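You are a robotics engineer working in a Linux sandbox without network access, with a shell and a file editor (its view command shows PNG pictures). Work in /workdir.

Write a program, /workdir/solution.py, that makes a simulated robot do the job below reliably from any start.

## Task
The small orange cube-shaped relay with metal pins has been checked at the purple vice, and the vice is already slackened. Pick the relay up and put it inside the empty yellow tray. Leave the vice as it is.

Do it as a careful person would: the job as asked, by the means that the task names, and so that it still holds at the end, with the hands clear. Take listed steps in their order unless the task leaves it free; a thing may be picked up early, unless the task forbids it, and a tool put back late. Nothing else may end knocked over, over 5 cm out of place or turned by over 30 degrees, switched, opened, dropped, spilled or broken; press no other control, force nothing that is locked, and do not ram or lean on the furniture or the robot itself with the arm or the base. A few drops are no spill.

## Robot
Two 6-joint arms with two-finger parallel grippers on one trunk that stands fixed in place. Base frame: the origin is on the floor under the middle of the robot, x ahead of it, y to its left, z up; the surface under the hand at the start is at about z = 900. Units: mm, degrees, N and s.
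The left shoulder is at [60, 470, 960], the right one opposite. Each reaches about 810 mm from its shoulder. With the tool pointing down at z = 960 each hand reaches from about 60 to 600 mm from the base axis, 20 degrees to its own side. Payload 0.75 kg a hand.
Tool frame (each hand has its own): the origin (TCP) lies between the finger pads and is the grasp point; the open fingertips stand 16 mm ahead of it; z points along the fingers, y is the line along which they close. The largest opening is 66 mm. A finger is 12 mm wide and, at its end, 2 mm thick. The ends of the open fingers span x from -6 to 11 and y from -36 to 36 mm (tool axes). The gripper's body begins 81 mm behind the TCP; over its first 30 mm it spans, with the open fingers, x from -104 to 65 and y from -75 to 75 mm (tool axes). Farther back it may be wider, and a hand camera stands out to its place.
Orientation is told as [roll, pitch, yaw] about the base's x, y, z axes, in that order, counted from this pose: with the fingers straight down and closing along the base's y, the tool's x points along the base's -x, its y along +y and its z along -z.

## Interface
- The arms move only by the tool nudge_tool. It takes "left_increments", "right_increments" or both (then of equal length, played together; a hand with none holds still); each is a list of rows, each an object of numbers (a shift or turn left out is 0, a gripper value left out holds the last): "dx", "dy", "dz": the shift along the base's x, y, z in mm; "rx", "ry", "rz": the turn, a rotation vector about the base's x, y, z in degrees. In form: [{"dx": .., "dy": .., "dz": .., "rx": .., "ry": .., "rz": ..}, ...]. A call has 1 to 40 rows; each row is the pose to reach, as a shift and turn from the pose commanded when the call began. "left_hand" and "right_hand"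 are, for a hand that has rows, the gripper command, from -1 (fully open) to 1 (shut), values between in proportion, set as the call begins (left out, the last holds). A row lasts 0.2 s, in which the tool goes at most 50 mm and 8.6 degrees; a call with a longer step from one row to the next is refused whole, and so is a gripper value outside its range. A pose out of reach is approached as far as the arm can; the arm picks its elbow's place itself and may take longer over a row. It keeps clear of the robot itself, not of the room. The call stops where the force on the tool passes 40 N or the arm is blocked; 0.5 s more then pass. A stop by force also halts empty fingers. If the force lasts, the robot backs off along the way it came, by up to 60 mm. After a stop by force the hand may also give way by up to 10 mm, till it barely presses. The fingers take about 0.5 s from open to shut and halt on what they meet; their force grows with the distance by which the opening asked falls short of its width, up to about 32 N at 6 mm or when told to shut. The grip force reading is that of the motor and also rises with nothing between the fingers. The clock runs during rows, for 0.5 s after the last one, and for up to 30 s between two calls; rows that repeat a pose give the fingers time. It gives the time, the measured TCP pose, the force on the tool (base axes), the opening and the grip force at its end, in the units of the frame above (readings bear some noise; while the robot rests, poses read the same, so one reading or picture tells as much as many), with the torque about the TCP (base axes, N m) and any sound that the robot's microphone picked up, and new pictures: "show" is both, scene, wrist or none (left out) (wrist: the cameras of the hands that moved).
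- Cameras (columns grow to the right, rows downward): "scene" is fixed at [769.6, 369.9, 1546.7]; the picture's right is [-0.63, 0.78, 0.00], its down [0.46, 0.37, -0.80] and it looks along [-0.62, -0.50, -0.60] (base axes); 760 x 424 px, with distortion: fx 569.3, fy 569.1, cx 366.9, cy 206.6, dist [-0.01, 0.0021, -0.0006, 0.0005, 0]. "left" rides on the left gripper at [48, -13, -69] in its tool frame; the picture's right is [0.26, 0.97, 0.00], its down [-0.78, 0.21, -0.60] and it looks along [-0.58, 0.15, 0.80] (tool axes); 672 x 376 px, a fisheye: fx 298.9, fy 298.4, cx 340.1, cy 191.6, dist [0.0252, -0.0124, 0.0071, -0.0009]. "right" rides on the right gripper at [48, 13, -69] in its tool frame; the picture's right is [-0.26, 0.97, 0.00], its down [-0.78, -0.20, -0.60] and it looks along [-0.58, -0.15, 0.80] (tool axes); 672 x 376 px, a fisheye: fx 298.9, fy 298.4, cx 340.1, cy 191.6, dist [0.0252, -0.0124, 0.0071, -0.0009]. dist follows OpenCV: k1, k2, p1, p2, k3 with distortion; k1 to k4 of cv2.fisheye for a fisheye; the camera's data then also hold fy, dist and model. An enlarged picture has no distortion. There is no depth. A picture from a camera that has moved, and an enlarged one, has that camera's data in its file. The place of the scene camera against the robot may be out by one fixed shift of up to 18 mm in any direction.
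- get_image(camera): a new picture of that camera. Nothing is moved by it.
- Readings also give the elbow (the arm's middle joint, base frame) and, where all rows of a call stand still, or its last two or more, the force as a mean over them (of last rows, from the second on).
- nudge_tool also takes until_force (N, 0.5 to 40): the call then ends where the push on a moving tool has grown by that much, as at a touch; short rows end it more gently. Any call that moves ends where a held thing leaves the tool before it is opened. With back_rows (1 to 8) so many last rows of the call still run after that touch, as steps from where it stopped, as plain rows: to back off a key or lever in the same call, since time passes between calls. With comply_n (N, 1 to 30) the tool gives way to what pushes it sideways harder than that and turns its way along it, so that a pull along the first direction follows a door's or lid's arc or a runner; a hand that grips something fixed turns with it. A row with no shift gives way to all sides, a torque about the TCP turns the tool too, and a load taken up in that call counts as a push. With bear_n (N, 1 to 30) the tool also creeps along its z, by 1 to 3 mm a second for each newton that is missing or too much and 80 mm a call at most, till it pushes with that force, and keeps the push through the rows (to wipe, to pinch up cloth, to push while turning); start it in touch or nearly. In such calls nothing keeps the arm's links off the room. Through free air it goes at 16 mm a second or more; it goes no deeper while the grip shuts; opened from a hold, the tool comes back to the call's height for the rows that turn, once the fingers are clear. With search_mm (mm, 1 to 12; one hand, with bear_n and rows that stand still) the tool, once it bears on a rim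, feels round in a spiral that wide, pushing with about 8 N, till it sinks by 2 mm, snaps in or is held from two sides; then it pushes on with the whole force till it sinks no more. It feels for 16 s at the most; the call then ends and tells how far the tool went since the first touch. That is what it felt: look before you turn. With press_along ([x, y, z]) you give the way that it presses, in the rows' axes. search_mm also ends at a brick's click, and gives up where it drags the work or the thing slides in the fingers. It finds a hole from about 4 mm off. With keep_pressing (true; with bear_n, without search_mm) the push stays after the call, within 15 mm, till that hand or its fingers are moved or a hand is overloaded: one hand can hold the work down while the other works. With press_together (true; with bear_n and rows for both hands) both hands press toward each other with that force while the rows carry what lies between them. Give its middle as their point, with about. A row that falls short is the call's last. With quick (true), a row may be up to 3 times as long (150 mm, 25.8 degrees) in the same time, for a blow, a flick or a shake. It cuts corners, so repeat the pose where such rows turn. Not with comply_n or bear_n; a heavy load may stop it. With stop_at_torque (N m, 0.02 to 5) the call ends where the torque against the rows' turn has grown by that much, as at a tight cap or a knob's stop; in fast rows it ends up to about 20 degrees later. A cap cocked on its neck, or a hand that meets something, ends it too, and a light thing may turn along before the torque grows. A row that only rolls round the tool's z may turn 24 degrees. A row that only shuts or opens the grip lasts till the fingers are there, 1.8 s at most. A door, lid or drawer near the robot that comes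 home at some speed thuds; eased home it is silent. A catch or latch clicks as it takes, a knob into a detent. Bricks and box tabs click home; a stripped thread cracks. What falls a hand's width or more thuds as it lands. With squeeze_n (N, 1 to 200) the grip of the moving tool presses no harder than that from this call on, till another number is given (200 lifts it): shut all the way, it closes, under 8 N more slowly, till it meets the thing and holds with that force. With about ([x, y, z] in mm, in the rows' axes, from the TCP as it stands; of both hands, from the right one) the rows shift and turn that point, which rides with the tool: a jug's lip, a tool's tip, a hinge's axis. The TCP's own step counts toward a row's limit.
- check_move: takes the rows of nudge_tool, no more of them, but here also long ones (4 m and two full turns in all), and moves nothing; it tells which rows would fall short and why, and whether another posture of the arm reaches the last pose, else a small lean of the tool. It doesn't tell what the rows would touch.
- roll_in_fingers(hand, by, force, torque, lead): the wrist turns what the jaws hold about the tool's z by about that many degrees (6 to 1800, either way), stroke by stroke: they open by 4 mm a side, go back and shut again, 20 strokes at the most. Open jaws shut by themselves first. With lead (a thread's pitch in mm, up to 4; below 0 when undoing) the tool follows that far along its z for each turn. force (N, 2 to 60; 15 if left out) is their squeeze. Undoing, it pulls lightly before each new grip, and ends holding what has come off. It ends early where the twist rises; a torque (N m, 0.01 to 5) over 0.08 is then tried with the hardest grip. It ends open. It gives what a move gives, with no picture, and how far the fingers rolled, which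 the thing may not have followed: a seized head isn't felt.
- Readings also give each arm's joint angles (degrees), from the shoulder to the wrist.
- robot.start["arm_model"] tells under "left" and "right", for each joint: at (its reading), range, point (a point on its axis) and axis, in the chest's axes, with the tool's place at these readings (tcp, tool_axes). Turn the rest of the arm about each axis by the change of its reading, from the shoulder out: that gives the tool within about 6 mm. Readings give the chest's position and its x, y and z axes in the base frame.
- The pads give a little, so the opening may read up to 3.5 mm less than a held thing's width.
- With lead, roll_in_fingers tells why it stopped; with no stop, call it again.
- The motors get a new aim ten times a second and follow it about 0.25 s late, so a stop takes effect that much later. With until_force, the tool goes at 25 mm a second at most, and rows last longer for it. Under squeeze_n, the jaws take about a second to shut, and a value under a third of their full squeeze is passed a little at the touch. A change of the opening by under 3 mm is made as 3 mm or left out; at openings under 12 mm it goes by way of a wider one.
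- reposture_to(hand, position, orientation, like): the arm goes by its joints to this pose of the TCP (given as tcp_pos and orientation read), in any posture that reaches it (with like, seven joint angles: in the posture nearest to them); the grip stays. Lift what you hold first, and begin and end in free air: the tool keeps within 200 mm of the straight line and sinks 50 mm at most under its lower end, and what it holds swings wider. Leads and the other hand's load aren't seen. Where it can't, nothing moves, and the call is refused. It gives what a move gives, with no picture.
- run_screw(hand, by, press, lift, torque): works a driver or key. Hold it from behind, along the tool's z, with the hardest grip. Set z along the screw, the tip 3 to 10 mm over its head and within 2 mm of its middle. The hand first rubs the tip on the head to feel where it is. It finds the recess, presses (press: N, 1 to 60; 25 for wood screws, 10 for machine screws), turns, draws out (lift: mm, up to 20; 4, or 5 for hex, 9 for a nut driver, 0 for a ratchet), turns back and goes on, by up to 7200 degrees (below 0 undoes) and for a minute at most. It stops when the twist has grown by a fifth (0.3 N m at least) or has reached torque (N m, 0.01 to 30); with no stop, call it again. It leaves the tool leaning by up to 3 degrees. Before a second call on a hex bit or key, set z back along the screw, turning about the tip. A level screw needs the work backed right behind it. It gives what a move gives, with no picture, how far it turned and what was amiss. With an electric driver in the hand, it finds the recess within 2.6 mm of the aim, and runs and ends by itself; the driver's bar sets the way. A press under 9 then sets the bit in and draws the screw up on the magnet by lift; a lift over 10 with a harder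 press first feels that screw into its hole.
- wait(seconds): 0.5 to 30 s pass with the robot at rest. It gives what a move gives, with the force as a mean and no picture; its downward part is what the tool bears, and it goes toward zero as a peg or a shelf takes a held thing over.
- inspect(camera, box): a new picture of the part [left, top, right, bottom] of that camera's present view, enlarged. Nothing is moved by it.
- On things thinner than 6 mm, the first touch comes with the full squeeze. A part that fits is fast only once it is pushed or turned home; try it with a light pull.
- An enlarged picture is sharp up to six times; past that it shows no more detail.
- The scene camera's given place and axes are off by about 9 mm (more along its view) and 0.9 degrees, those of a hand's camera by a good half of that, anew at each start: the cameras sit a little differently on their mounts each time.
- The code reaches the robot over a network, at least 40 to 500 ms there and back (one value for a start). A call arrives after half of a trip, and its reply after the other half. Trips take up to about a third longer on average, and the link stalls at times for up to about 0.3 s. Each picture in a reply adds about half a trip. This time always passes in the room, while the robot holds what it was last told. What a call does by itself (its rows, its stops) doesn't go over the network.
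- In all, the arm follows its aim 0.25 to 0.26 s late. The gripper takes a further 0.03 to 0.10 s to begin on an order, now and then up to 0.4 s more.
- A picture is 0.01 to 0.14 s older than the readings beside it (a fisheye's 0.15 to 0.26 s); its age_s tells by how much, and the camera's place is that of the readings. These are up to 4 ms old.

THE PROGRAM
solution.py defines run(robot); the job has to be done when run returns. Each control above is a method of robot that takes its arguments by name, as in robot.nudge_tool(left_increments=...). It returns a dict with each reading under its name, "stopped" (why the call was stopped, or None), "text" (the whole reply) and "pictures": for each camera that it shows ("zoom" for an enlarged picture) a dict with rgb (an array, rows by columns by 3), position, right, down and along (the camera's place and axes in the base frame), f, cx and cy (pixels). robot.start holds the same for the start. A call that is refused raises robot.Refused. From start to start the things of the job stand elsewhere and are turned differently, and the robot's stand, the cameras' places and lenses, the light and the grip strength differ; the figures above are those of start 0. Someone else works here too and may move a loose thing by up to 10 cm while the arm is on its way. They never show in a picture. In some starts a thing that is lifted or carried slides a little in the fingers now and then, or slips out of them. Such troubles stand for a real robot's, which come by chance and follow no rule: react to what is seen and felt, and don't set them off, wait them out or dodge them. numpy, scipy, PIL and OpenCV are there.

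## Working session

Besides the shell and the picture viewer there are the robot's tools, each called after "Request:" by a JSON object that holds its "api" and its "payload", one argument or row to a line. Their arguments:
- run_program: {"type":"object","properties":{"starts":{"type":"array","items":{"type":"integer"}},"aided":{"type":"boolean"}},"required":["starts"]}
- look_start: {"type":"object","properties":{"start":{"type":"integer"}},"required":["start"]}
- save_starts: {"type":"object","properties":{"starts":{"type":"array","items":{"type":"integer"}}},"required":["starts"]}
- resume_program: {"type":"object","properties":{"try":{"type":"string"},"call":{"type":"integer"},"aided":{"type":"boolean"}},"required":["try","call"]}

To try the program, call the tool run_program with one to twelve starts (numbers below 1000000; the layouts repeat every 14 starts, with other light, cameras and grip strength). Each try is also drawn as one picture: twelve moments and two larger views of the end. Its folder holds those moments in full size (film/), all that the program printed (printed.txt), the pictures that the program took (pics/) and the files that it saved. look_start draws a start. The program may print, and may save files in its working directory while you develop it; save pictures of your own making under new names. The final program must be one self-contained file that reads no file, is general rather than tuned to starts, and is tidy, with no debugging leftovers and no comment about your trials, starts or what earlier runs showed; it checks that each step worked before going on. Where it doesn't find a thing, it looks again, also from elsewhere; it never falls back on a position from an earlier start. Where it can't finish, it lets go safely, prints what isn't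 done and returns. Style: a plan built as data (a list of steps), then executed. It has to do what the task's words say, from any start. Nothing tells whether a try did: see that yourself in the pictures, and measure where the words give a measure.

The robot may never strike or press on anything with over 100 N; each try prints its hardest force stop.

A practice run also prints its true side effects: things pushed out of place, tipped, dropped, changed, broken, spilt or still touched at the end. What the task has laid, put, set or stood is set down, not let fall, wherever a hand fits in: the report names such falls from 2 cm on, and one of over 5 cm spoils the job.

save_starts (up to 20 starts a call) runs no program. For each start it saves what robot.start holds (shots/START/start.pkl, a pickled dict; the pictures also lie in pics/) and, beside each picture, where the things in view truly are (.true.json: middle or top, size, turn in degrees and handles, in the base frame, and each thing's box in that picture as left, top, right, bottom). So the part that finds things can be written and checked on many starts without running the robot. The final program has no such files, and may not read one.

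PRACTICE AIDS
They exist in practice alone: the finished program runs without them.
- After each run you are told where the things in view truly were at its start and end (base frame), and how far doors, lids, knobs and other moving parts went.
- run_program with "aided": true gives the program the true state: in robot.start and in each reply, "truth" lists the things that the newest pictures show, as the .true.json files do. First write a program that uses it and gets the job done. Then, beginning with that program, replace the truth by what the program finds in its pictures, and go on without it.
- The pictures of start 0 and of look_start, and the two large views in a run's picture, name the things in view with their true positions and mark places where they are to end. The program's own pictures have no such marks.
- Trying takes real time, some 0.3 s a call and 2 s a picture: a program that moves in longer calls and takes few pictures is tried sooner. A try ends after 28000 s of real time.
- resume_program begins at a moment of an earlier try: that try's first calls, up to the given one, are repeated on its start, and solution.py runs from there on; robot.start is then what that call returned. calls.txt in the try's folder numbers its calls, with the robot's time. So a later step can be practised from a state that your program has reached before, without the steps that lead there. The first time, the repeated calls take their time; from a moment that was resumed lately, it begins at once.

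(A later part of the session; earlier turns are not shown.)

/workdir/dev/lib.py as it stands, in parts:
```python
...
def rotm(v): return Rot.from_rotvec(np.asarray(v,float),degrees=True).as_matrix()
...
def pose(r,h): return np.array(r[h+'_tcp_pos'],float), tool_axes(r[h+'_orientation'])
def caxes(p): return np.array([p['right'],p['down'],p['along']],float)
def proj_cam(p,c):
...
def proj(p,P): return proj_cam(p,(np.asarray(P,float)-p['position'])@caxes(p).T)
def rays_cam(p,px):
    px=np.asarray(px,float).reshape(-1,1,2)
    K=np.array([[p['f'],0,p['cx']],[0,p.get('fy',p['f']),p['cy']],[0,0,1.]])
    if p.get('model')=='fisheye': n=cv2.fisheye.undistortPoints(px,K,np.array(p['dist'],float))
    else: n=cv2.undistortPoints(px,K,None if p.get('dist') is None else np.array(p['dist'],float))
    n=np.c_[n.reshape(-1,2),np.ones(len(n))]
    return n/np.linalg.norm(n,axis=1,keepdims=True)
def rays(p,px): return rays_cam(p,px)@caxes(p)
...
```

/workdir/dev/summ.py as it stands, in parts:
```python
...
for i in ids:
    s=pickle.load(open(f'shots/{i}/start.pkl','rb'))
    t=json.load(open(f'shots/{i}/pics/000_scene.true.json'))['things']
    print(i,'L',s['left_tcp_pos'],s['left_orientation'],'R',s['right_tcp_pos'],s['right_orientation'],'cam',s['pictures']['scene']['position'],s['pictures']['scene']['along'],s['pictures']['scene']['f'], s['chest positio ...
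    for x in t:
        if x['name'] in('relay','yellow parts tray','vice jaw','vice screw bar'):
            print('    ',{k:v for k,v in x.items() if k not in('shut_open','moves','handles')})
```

```bash
cd /workdir; python3 - <<'E'
import pickle,cv2,numpy as np
s=pickle.load(open('shots/5/start.pkl','rb'))
im=s['pictures']['left']['rgb'][:,:,::-1]
g=(255*(im/255.)**0.55).astype(np.uint8)
g=cv2.resize(g[60:376,40:640],None,fx=2.5,fy=2.5,interpolation=cv2.INTER_CUBIC)
for x in range(50,640,50):
    cv2.putText(g,str(x),(int((x-40)*2.5)-10,12),0,0.45,(0,255,0),1); cv2.line(g,(int((x-40+.2)*2.5),14),(int((x-40+.2)*2.5),22),(0,255,0))
for y in range(100,376,50):
    cv2.putText(g,str(y),(12,int((y-60)*2.5)+4),0,0.45,(0,255,0),1); cv2.line(g,(0,int((y-60+.2)*2.5)),(10,int((y-60+.2)*2.5)),(0,255,0))
cv2.imwrite('dev/z.png',g)
for i in range(0,60,6):
    s=pickle.load(open(f'shots/{i}/start.pkl','rb')); p=s['pictures']['left']; print(i,p['f'],p['cx'],p['cy'],p['dist'],p['rgb'].shape,s['pictures']['scene']['rgb'].shape, s['pictures']['scene']['f'])
E
```

```text
0 298.9 340.1 191.6 [ 0.0252 -0.0124  0.0071 -0.0009] (376, 672, 3) (424, 760, 3) 569.3
6 298.9 340.1 191.6 [ 0.0252 -0.0124  0.0071 -0.0009] (376, 672, 3) (424, 760, 3) 533.1
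12 298.9 340.1 191.6 [ 0.0252 -0.0124  0.0071 -0.0009] (376, 672, 3) (424, 760, 3) 485.5
18 298.9 340.1 191.6 [ 0.0252 -0.0124  0.0071 -0.0009] (376, 672, 3) (424, 760, 3) 462.4
24 298.9 340.1 191.6 [ 0.0252 -0.0124  0.0071 -0.0009] (376, 672, 3) (424, 760, 3) 569.3
30 298.9 340.1 191.6 [ 0.0252 -0.0124  0.0071 -0.0009] (376, 672, 3) (424, 760, 3) 569.3
36 298.9 340.1 191.6 [ 0.0252 -0.0124  0.0071 -0.0009] (376, 672, 3) (424, 760, 3) 448.5
42 298.9 340.1 191.6 [ 0.0252 -0.0124  0.0071 -0.0009] (376, 672, 3) (424, 760, 3) 569.3
48 298.9 340.1 191.6 [ 0.0252 -0.0124  0.0071 -0.0009] (376, 672, 3) (424, 760, 3) 488.6
54 298.9 340.1 191.6 [ 0.0252 -0.0124  0.0071 -0.0009] (376, 672, 3) (424, 760, 3) 569.3
```

View /workdir/dev/z.png

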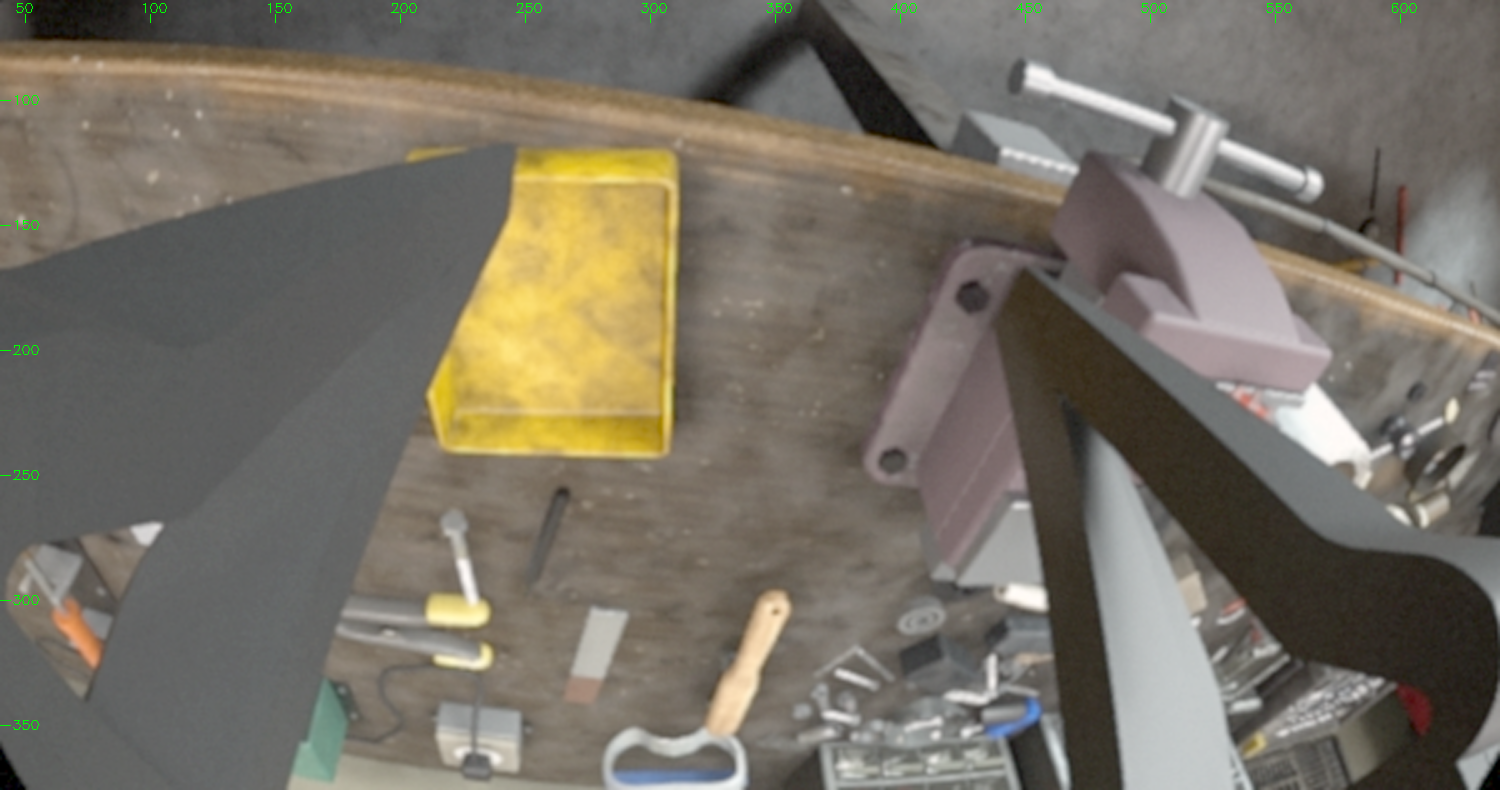

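```bash
cd /workdir; cat > dev/fing.py <<'E'
import sys; sys.path.insert(0,'dev')
from lib import *
from scipy.ndimage import map_coordinates
from scipy.optimize import least_squares
def load(i): return pickle.load(open(f'shots/{i}/start.pkl','rb'))
def mount(r,h,p=None):
    p=p or r['pictures'][h]; t,R=pose(r,h)
    return (p['position']-t)@R, caxes(p)@R
def grad(p):
    g=np.log(p['rgb'].astype(np.float32)+12); g=cv2.GaussianBlur(g,(0,0),1.2)
    return cv2.Sobel(g,cv2.CV_32F,1,0)/8,cv2.Sobel(g,cv2.CV_32F,0,1)/8
if __name__=='__main__':
    s=load(5); p=s['pictures']['left']; c,A=mount(s,'left'); print(c,A)
    for name,px,y in [('L T1',(245,118),-33),('L T2',(243,147),-33),('L I',(155,376),-33),('L I2',(200,240),-33),('R T1',(450,166),33),('R T2',(438,190),33),('R I',(466,376),33),('R I2',(452,265),33)]:
        d=rays_cam(p,px)[0]@A; print(name,np.round(c+d*(y-c[1])/d[1],1))
    n=[]
    for a,b,sg in [((245,118),(40,167),-1),((450,166),(600,272),1)]:
        d=rays_cam(p,[a,b])@A; m=np.cross(*d); n.append((m*[1,sg,1],m@c))
    for z in (16,0,-20,-40):
        print(np.linalg.solve([n[0][0][:2],n[1][0][:2]],[n[0][1]-n[0][0][2]*z,n[1][1]-n[1][0][2]*z]),z)
E
python3 dev/fing.py
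```

```text
[ 47.76429693 -13.55748718 -69.49860776] [[ 2.56518475e-01  9.66604084e-01  5.17163359e-04]
 [-7.75482306e-01  2.06084312e-01 -5.96752854e-01]
 [-5.76906577e-01  1.52599934e-01  8.02427892e-01]]
L T1 [  7.9 -33.   13.3]
L T2 [ -3.4 -33.   14.8]
L I [-10.6 -33.  -56.8]
L I2 [ -6.5 -33.  -24.6]
R T1 [10.2 33.   9.3]
R T2 [ 0.6 33.   8.8]
R I [-11.8  33.  -49.1]
R I2 [ -5.5  33.  -18.8]
[10.65498908 23.2604027 ] 16
[13.31424068 32.29732242] 0
[16.63830519 43.59347208] -20
[19.96236969 54.88962174] -40
```

```bash
cd /workdir; cat > dev/fing2.py <<'E'
import sys; sys.path.insert(0,'dev')
from fing import *
# model: lines (A,B) for the +y finger, mirrored for -y
def lines(m):
    return [(np.array([m[0],m[1],16.]),np.array([m[2],m[3],-35.])),   # back
            (np.array([m[4],33,14.]),np.array([m[5],m[6],-40.])),  # inner
            (np.array([5,33,m[7]]),np.array([-4,33,m[8]]))]   # tip
NS=[24,24,5]
def pts(m):
    P=[];T=[];K=[]
    for sg in(-1,1):
        for k,((a,b),n) in enumerate(zip(lines(m),NS)):
            for t in np.linspace(0.04,1,n): P.append((a+(b-a)*t)*[1,sg,1]);T.append((b-a)*[1,sg,1]/np.linalg.norm(b-a));K.append((sg,k))
    return np.array(P),np.array(T),K
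def geom(p,c,A,P,T):
    u=proj_cam(p,(P-c)@A.T); t=proj_cam(p,(P+T-c)@A.T)-u; t/=np.linalg.norm(t,axis=-1,keepdims=True)
    return u,np.stack([-t[...,1],t[...,0]],-1)
def samp(G,u,n):
    mx=u[...,0].astype(np.float32); my=u[...,1].astype(np.float32)
    gx=cv2.remap(G[0],mx,my,cv2.INTER_LINEAR); gy=cv2.remap(G[1],mx,my,cv2.INTER_LINEAR)
    return np.linalg.norm(gx*n[...,0:1]+gy*n[...,1:2],axis=-1),np.linalg.norm(-gx*n[...,1:2]+gy*n[...,0:1],axis=-1)
def search(p,G,c,A,P,T):
    best=np.zeros(3)
    for rng,step in (([10,10,18],[1,1,2]),([1,1,2],[.25,.25,.5])):
        g=np.stack(np.meshgrid(*[np.arange(-r,r+1e-6,s) for r,s in zip(rng,step)],indexing='ij'),-1).reshape(-1,3)@A+best
        u,n=geom(p,c+g[:,None],A,P,T); a,b=samp(G,u,n)
        sc=(np.clip(a-1.5*b,0,None)); sc=(sc/(sc+.03)).mean(1)
        best=g[sc.argmax()]
    return best,sc.max()
def edges(p,G,c,A,P,T):
    u,n=geom(p,c,A,P,T); d=np.arange(-3,3.01,.25)
    U=u[:,None]+n[:,None]*d[:,None]; a,b=samp(G,U,np.broadcast_to(n[:,None],U.shape))
    k=a.argmax(1); i=np.arange(len(k)); ok=(k>0)&(k<len(d)-1)&(a[i,k]>.03)&(a[i,k]>3*b[i,k])
    return rays_cam(p,U[i,k]),ok
def resid(m,c,A,E,ok,K):
    L=lines(m); out=np.zeros(len(K)); D=E@A; Ka=np.array(K)
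    for sg in(-1,1):
        for k in range(3):
            a,b=L[k]; n=np.cross(a*[1,sg,1]-c,b*[1,sg,1]-c); n/=np.linalg.norm(n)
            s=(Ka[:,0]==sg)&(Ka[:,1]==k); out[s]=D[s]@n*299
    return out[ok]
if __name__=='__main__':
    s=load(5); p=s['pictures']['left']; c,A=mount(s,'left')
    px=[(245,118),(40,167),(243,147),(155,376),(200,240),(245,118),(243,147),(450,166),(600,272),(438,190),(466,376),(452,265),(450,166),(438,190)]
    K=[(-1,0)]*2+[(-1,1)]*3+[(-1,2)]*2+[(1,0)]*2+[(1,1)]*3+[(1,2)]*2
    E=rays_cam(p,px); m0=np.array([6,35,19,55,-5,-13,33,16,16.])
    f=least_squares(lambda x:np.r_[resid(x[:9],c+x[9:],A,E,np.ones(len(E),bool),K),x[9:]/5,(x[:9]-m0)/[5,1,10,10,5,10,1,1,1]],np.r_[m0,0,0,0])
    print(f.x.round(1),f.fun.round(1)); m=f.x[:9]
    data=[]
    for i in range(60):
        s=load(i)
        for h in('left','right'):
            p=s['pictures'][h]; data.append(dict(i=i,h=h,p=p,G=grad(p),cA=mount(s,h)))
    for it in range(3):
        P,T,K=pts(m)
        for d in data:
            c,A=d['cA']; d['o'],d['sc']=search(d['p'],d['G'],c,A,P,T); d['E'],d['ok']=edges(d['p'],d['G'],c+d['o'],A,P,T)
        use=[d for d in data if d['sc']>.35]
        def fun(x):
            r=[];X=x[9:].reshape(-1,6)
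            for d,e in zip(use,X):
                c,A=d['cA']; r.append(np.r_[resid(x[:9],c+e[:3],A@rotm(e[3:]),d['E'],d['ok'],K)/.7,e[:3]/4,e[3:]/.35])
            return r
        from scipy.sparse import lil_matrix
        x0=np.r_[m,np.concatenate([np.r_[d['o'],0,0,0] for d in use])]
        r=fun(x0); S=lil_matrix((sum(map(len,r)),len(x0))); k=0
        for j,a in enumerate(r): S[k:k+len(a),:9]=1; S[k:k+len(a),9+6*j:15+6*j]=1; k+=len(a)
        f=least_squares(lambda x:np.concatenate(fun(x)),x0,jac_sparsity=S,loss='soft_l1',f_scale=2,max_nfev=40,x_scale='jac')
        m=f.x[:9]; X=f.x[9:].reshape(-1,6)
        C=np.array([d['cA'][1]@e[:3] for d,e in zip(use,X)])
        print(it,len(use),'m',m.round(2),'rms',np.sqrt(np.mean(f.fun**2)).round(2),'mean',X.mean(0).round(2),'std',X.std(0).round(2),'cam std',C.std(0).round(1),'max',np.abs(C).max(0).round(1))
        print(np.sort([d['sc'] for d in data]).round(2))
    np.save('dev/m.npy',m)
    pickle.dump({(d['i'],d['h']):e for d,e in zip(use,X)},open('dev/off.pkl','wb'))
    ims=[]
    for d in sorted(data,key=lambda d:d['sc'])[:4]:
        im=(255*(d['p']['rgb'][:,:,::-1]/255.)**.55).astype(np.uint8).copy(); c,A=d['cA']
        for u in geom(d['p'],c+d['o'],A,P,T)[0]: cv2.circle(im,tuple(int(round(v)) for v in u),1,(0,255,0),-1)
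        ims.append(im)
    cv2.imwrite('dev/z.png',np.vstack([np.hstack(ims[:2]),np.hstack(ims[2:])]))
E
time python3 dev/fing2.py
```

```text
[  7.   34.7  17.1  58.7  -2.7 -17.2  35.6  15.9  15.9  -1.8  -0.7   5.5] [-0.8  0.1 -0.9  0.6  0.8  0.3 -0.8 -0.8  0.1 -0.5  0.6  0.2  0.1 -0.5
 -0.4 -0.1  1.1  0.2 -0.3 -0.2  0.4  0.5 -0.4  2.6 -0.1 -0.1]
0 120 m [  7.91  35.    18.48  56.04  -2.02 -20.91  38.08  15.71  15.44] rms 0.61 mean [-0.14 -0.01 -0.1   0.09  0.    0.01] std [4.19 2.87 5.56 0.27 0.31 0.32] cam std [2.8 3.3 6.2] max [10.  11.  16.3]
[0.58 0.58 0.64 0.66 0.66 0.67 0.68 0.68 0.71 0.71 0.72 0.72 0.72 0.72
 0.72 0.72 0.72 0.73 0.74 0.74 0.74 0.74 0.74 0.75 0.75 0.75 0.75 0.76
 0.76 0.76 0.76 0.76 0.76 0.76 0.77 0.77 0.77 0.77 0.77 0.77 0.77 0.77
 0.77 0.77 0.77 0.78 0.79 0.79 0.79 0.79 0.79 0.79 0.79 0.8  0.8  0.8
 0.8  0.8  0.81 0.81 0.81 0.81 0.81 0.81 0.82 0.82 0.82 0.82 0.82 0.82
 0.82 0.82 0.83 0.83 0.83 0.83 0.83 0.83 0.83 0.84 0.84 0.84 0.84 0.84
 0.84 0.84 0.85 0.85 0.85 0.85 0.85 0.85 0.86 0.86 0.86 0.86 0.86 0.86
 0.86 0.87 0.87 0.87 0.87 0.87 0.87 0.87 0.87 0.88 0.88 0.88 0.88 0.89
 0.89 0.89 0.89 0.9  0.9  0.91 0.91 0.92]
1 120 m [  7.94  35.02  18.43  56.09  -2.04 -21.09  38.18  15.79  15.31] rms 0.54 mean [-0.12 -0.04 -0.15  0.09  0.    0.02] std [4.1  2.82 5.27 0.3  0.31 0.31] cam std [2.7 3.3 5.9] max [10.  10.5 15.7]
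[0.58 0.65 0.67 0.67 0.68 0.69 0.72 0.74 0.74 0.74 0.75 0.75 0.75 0.75
 0.75 0.75 0.76 0.77 0.77 0.78 0.78 0.78 0.78 0.78 0.78 0.79 0.79 0.79
 0.79 0.79 0.79 0.8  0.8  0.8  0.8  0.8  0.8  0.8  0.8  0.8  0.8  0.8
 0.81 0.81 0.81 0.81 0.81 0.81 0.82 0.82 0.82 0.82 0.83 0.83 0.83 0.83
 0.83 0.83 0.83 0.84 0.84 0.84 0.84 0.85 0.85 0.85 0.85 0.85 0.85 0.85
 0.85 0.85 0.85 0.86 0.86 0.86 0.86 0.86 0.86 0.86 0.86 0.86 0.87 0.87
 0.87 0.87 0.87 0.87 0.88 0.88 0.88 0.88 0.88 0.88 0.88 0.89 0.89 0.89
 0.89 0.89 0.89 0.89 0.89 0.89 0.9  0.9  0.9  0.9  0.9  0.9  0.9  0.9
 0.91 0.91 0.92 0.92 0.92 0.92 0.93 0.93]
2 120 m [  7.97  34.87  18.44  55.98  -2.06 -21.08  38.16  15.8   15.32] rms 0.54 mean [-0.13 -0.01 -0.18  0.08  0.    0.01] std [4.08 2.84 5.23 0.29 0.31 0.31] cam std [2.7 3.3 5.8] max [10.  10.2 15.7]
[0.58 0.66 0.67 0.68 0.68 0.69 0.72 0.73 0.74 0.74 0.75 0.75 0.75 0.75
 0.75 0.76 0.76 0.76 0.77 0.77 0.77 0.78 0.78 0.78 0.78 0.79 0.79 0.79
 0.79 0.79 0.79 0.8  0.8  0.8  0.8  0.8  0.8  0.8  0.8  0.8  0.8  0.8
 0.81 0.81 0.81 0.81 0.81 0.82 0.82 0.82 0.82 0.82 0.82 0.82 0.83 0.83
 0.83 0.83 0.83 0.84 0.84 0.84 0.84 0.84 0.84 0.85 0.85 0.85 0.85 0.85
 0.85 0.85 0.85 0.86 0.86 0.86 0.86 0.86 0.86 0.86 0.86 0.87 0.87 0.87
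 0.87 0.87 0.87 0.88 0.88 0.88 0.88 0.88 0.88 0.88 0.88 0.89 0.89 0.89
 0.89 0.89 0.89 0.89 0.89 0.89 0.89 0.9  0.9  0.9  0.9  0.9  0.9  0.91
 0.91 0.91 0.92 0.92 0.92 0.92 0.93 0.93]
real	3m5.730s
user	3m16.236s
sys	0m7.026s
```

View /workdir/dev/z.png

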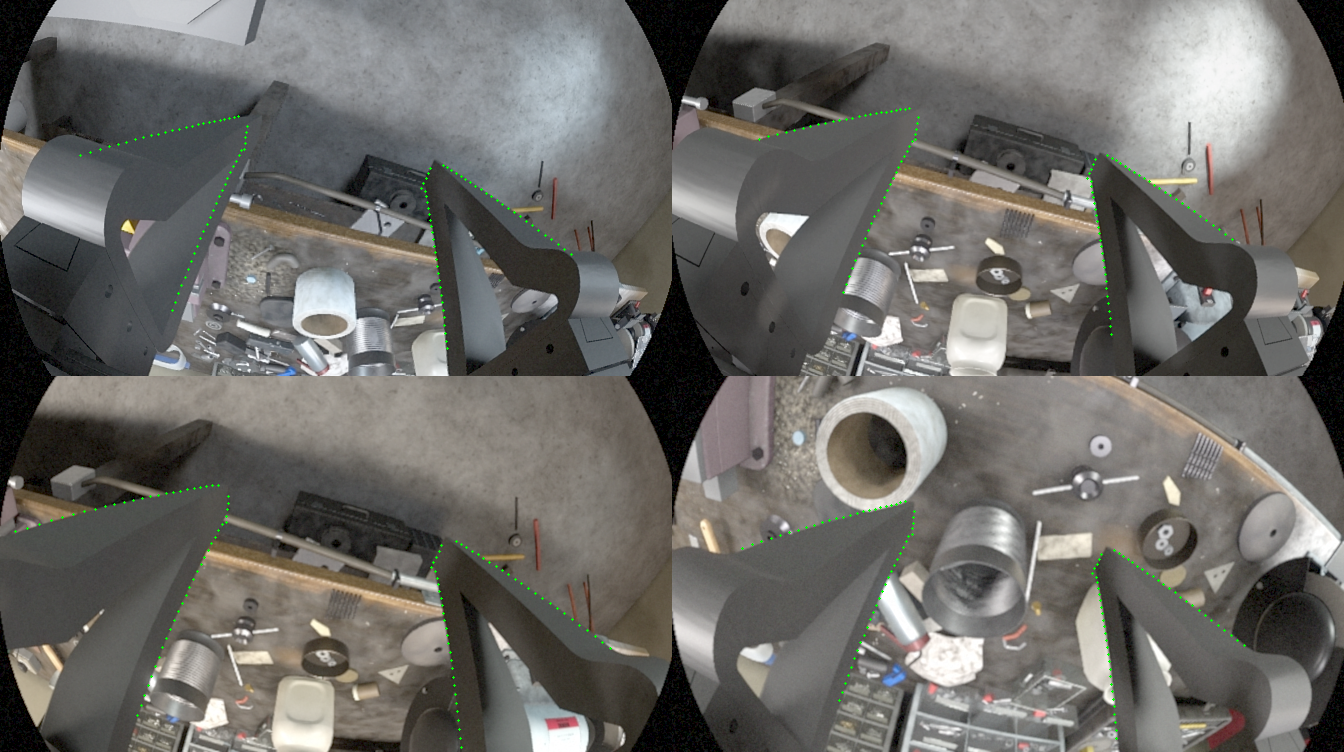

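```bash
cd /workdir; cat > dev/col.py <<'E'
import sys; sys.path.insert(0,'dev')
from fing import *
import json
def truth(i,c,name):
    for t in json.load(open(f'shots/{i}/pics/000_{c}.true.json'))['things']:
        if t['name']==name: return t
def orange(rgb):
    f=cv2.GaussianBlur(rgb.astype(np.float32),(0,0),.7); r,g,b=f[...,0],f[...,1],f[...,2]
    hue=60*(g-b)/np.maximum(r-np.minimum(g,b),1); red=(r-g)/(r+10)
    core=(red>.45)&(hue>-8)&(hue<20)&(r>45)
    glare=(r>235)&(r-g>35)&(hue>-8)&(hue<30)
    loose=(red>.33)&(hue>-14)&(hue<22)&(r>30)
    return core,glare,loose
if __name__=='__main__':
    ims=[]
    for i in range(60):
        s=load(i); b=truth(i,'scene','relay')['box']; cx=(b[0]+b[2])//2; cy=(b[1]+b[3])//2
        im=cv2.getRectSubPix(s['pictures']['scene']['rgb'],(50,50),(cx,cy))
        core,glare,loose=orange(im); big=cv2.resize(im[:,:,::-1],(150,150),interpolation=cv2.INTER_CUBIC)
        m=cv2.resize((core|glare|loose).astype(np.uint8),(150,150),interpolation=cv2.INTER_NEAREST)
        cv2.drawContours(big,cv2.findContours(m,cv2.RETR_LIST,cv2.CHAIN_APPROX_NONE)[0],-1,(0,255,0),1)
        cv2.putText(big,str(i),(2,14),0,.5,(255,255,0),1); ims.append(big)
    cv2.imwrite('dev/z.png',np.vstack([np.hstack(ims[k:k+10]) for k in range(0,60,10)]))
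    for i in range(0,60,4):
        s=load(i); b=truth(i,'scene','yellow parts tray')['box']; cx=(b[0]+b[2])//2; cy=(b[1]+b[3])//2
        im=s['pictures']['scene']['rgb'][max(cy-20,0):cy+20,cx-20:cx+20]
        h=cv2.cvtColor(im,cv2.COLOR_RGB2HSV).reshape(-1,3).astype(float)*[2,1/255,1]
        print(i,np.percentile(h,[2,50,98],axis=0).T.round(2).tolist())
E
python3 dev/col.py
```

```text
0 [[38.0, 40.0, 42.0], [0.53, 0.66, 0.73], [176.0, 225.0, 247.0]]
4 [[36.0, 58.0, 60.0], [0.35, 0.5, 0.95], [139.0, 255.0, 255.0]]
8 [[36.0, 44.0, 56.0], [0.48, 0.6, 0.71], [213.0, 254.0, 255.0]]
12 [[38.0, 44.0, 50.0], [0.33, 0.45, 0.6], [191.0, 225.0, 237.0]]
16 [[38.0, 40.0, 44.0], [0.61, 0.72, 0.78], [173.0, 220.0, 253.0]]
20 [[38.0, 44.0, 48.04], [0.45, 0.55, 0.67], [197.0, 241.0, 255.0]]
24 [[34.0, 38.0, 42.0], [0.55, 0.64, 0.86], [102.0, 227.0, 254.02]]
28 [[38.0, 42.0, 42.0], [0.68, 0.76, 0.84], [136.0, 182.0, 211.0]]
32 [[40.0, 42.0, 44.0], [0.55, 0.67, 0.78], [175.0, 211.0, 231.0]]
36 [[38.0, 40.0, 44.0], [0.58, 0.64, 0.72], [209.0, 243.0, 255.0]]
40 [[38.0, 48.0, 58.0], [0.36, 0.45, 0.6], [244.0, 255.0, 255.0]]
44 [[38.0, 40.0, 44.04], [0.47, 0.62, 0.74], [207.0, 242.0, 255.0]]
48 [[38.0, 40.0, 44.0], [0.61, 0.7, 0.76], [178.0, 236.0, 255.0]]
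52 [[40.0, 42.0, 44.0], [0.69, 0.82, 0.89], [170.0, 215.0, 242.0]]
56 [[38.0, 40.0, 42.0], [0.59, 0.69, 0.95], [132.0, 215.0, 241.02]]
```

View /workdir/dev/z.png

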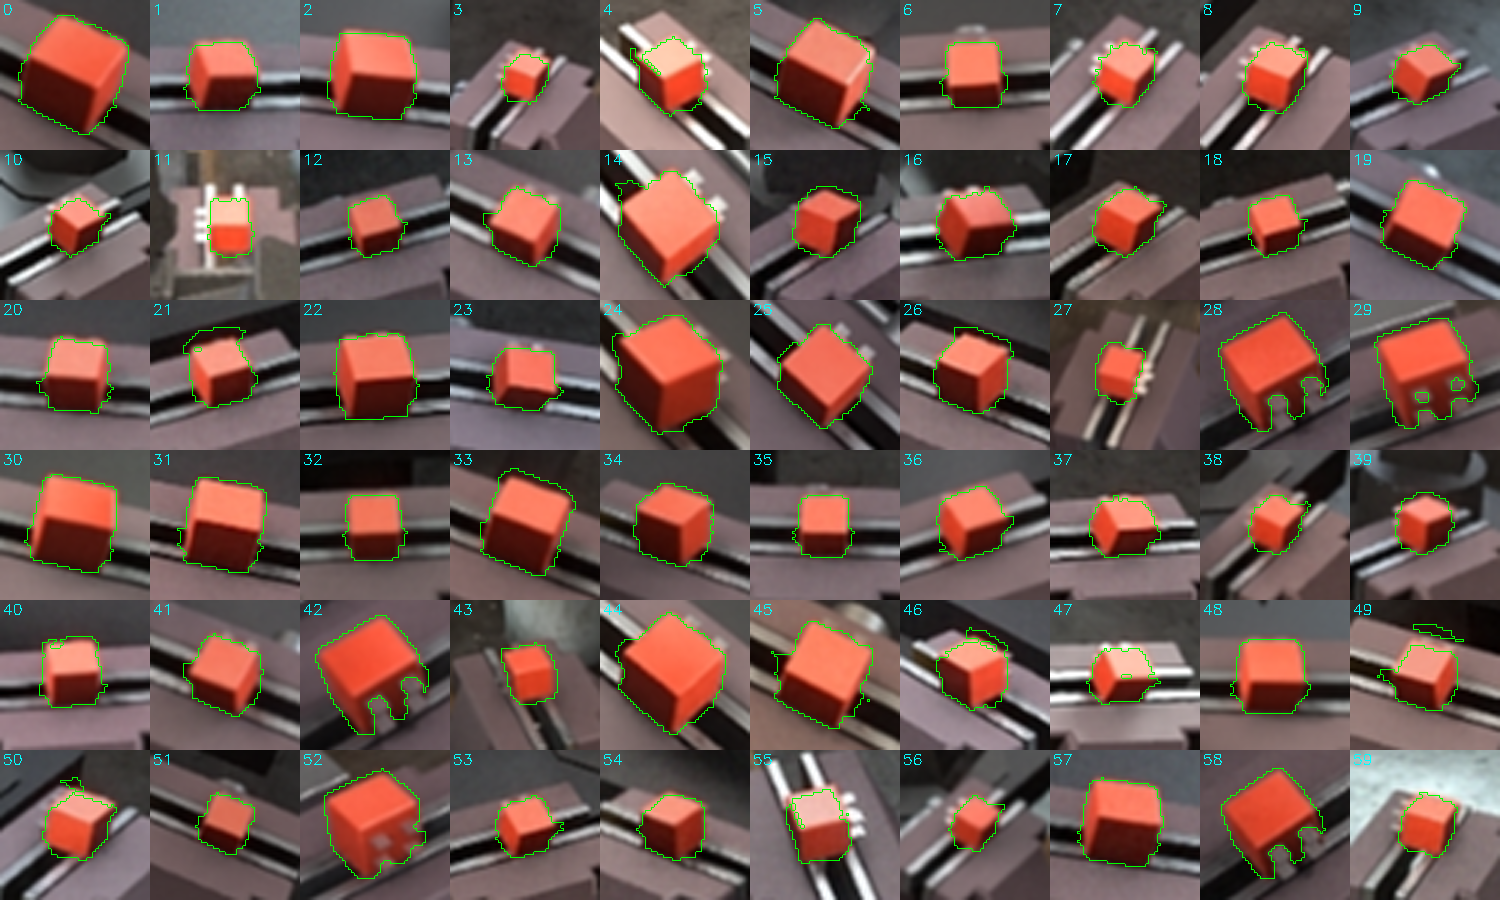

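```bash
cd /workdir; cat > dev/fit1.py <<'E'
import sys; sys.path.insert(0,'dev')
from col import *
import itertools
SIGNS=np.array(list(itertools.product((-1,1),repeat=3)),float)
def unit(v): return v/np.linalg.norm(v,axis=-1,keepdims=True)
def misfit(D,centre,axes,half,rad):
    view=unit(centre); u=unit(np.cross(view,[.3,.9,.1])); B=np.array([u,np.cross(view,u)]).T*np.linalg.norm(centre)
    C=centre+(SIGNS*(half-rad))@axes.T
    c=C@B/(C@view)[:,None]; p=D@B/(D@view)[:,None]
    a=c[cv2.convexHull(c.astype(np.float32),returnPoints=False)[:,0]]; e=np.roll(a,-1,0)-a
    w=p[:,None]-a; t=np.clip((w*e).sum(-1)/(e*e).sum(-1),0,1)
    d=np.linalg.norm(w-t[...,None]*e,axis=-1).min(1)
    inside=(e[:,0]*w[...,1]-e[:,1]*w[...,0]>=0).all(1)
    return np.where(inside,-d,d)-rad
def outline(p):
    core,glare,loose=orange(p['rgb']); m=cv2.morphologyEx((core|glare|loose).astype(np.uint8),cv2.MORPH_OPEN,np.ones((5,5),np.uint8))
    c=max(cv2.findContours(m,cv2.RETR_EXTERNAL,cv2.CHAIN_APPROX_NONE)[0],key=cv2.contourArea)[:,0]
    h=cv2.convexHull(c); k=np.array([cv2.pointPolygonTest(h,tuple(map(float,q)),True)<3 for q in c])
    return c[k][::3]
if __name__=='__main__':
    L=dict(pickle.load(open('runs/003_start0/log.pkl','rb'))); off=pickle.load(open('dev/off.pkl','rb'))[(0,'left')]; print(off.round(1))
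    for tag in('zscene','z120','z70','z35','tips'):
        r=L[tag]; p=r['pictures']['zoom']; D=rays(p,outline(p)); eye=p['position'].copy()
        if tag!='zscene':
            t,R=pose(L['back'+tag[1:]] if tag!='tips' else L['back35'],'left'); eye+=R@off[:3]
        c0=np.array([286,230,1064.])-eye
        for free in(1,0):
            f=least_squares(lambda x:np.r_[misfit(D,x[:3],rotm(x[3:6]),np.array([x[6],14,13]),x[7]),(x[6:]-[14,1.5])*(0.01 if free else 100)],np.r_[c0,0,0,0,14,1.5],loss='soft_l1',f_scale=.15)
            Q=rotm(f.x[3:6])
            print(tag,(f.x[:3]+eye).round(1),f.x[3:].round(2),'med',np.median(abs(f.fun)).round(3), 'true-read tcp',None if tag=='zscene' else ([286,230,1064]+Q.T@(t-f.x[:3]-eye)-t).round(1))
    print(L['z35'].keys())
E
python3 dev/fit1.py
```

```text
[-0.1 -0.8 -3.   0.5 -0.1  0.1]
zscene [ 298.1  237.7 1084.4] [ 0.2   0.92  0.08 13.74  1.79] med 0.043 true-read tcp None
zscene [ 292.   236.  1078.3] [ 8.1e-01  1.0e-02 -2.7e-01  1.4e+01  1.5e+00] med 0.065 true-read tcp None
z120 [ 284.5  228.2 1068.5] [-0.79  1.35 -0.33 14.34  2.26] med 0.058 true-read tcp [-0.9 -0.  -6.1]
z120 [ 285.4  228.3 1067.6] [-0.82  0.84 -0.49 14.    1.5 ] med 0.057 true-read tcp [-0.9 -0.3 -4.7]
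z70 [ 287.4  228.2 1066.6] [-0.34 -0.48 -0.28 13.29 -0.32] med 0.05 true-read tcp [-0.8  1.2 -2.2]
z70 [ 286.1  228.2 1067.8] [-0.82  0.81 -0.52 14.    1.5 ] med 0.055 true-read tcp [-0.9  0.5 -4.4]
z35 [ 290.1  228.3 1065.1] [-0.52  0.07 -0.42 14.08 -1.24] med 0.085 true-read tcp [-4.2  1.2 -1.1]
z35 [ 285.7  228.1 1068.2] [-0.53 -0.04 -0.21 14.    1.5 ] med 0.078 true-read tcp [ 0.3  1.5 -4.1]
tips [ 288.8  228.3 1066.1] [-0.37 -0.36 -0.45 13.79 -0.62] med 0.071 true-read tcp [-2.6  1.3 -1.9]
tips [ 285.7  228.2 1068.3] [-0.42  0.46 -0.2  14.    1.5 ] med 0.083 true-read tcp [ 0.   1.5 -4.5]
dict_keys(['stopped', 'text', '2.91 times; it has an f, cx and cy of its own', 'truth', 'pictures'])
```

```bash
cd /workdir; cat > dev/vice.py <<'E'
import sys; sys.path.insert(0,'dev')
from fit1 import *
# boxes relative to the relay body's middle: (lo, hi)
B=[((-35,-68,-55),(32,58,-13)),((-70,-35,-135),(-20,25,-35)),((-10,-45,-164),(75,35,-40)),((60,-45,-164),(170,35,-75)),((30,-70,-164),(200,60,-145)),((160,-25,-135),(225,15,-95)),((-105,-105,-125),(-70,95,-98))]
ims=[]
for i in(11,6,8,4,43,27):
    s=load(i); p=dict(s['pictures']['scene']); t=truth(i,'scene','relay'); c=np.array(t['centre'])+[4,0,0]
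    core,gl,lo=orange(p['rgb']); m=(core|gl); b=t['box']; ys,xs=np.nonzero(m[b[1]-3:b[3]+3,b[0]-3:b[2]+3])
    sh=np.array([xs.mean()+b[0]-3,ys.mean()+b[1]-3])-proj(p,c)
    mid=proj(p,c+[60,0,-70])+sh; S=2.5; im=cv2.resize(cv2.getRectSubPix(p['rgb'][:,:,::-1].copy(),(200,200),tuple(mid)),None,fx=S,fy=S,interpolation=cv2.INTER_CUBIC)
    im=(255*(im/255.)**.7).astype(np.uint8)
    for k,(lo,hi) in enumerate(B):
        C=c+np.where(SIGNS>0,hi,lo); u=((proj(p,C)+sh-mid+100)*S).round().astype(int)
        for a in range(8):
            for d in(1,2,4):
                if a&d==0: cv2.line(im,tuple(u[a]),tuple(u[a|d]),[(0,255,0),(255,255,0),(0,255,255),(255,0,0),(255,0,255),(0,0,255),(0,128,255)][k],1,cv2.LINE_AA)
    ims.append(im)
cv2.imwrite('dev/z.png',np.vstack([np.hstack(ims[:3]),np.hstack(ims[3:])]))
E
python3 dev/vice.py
```

```text
(no output)
```

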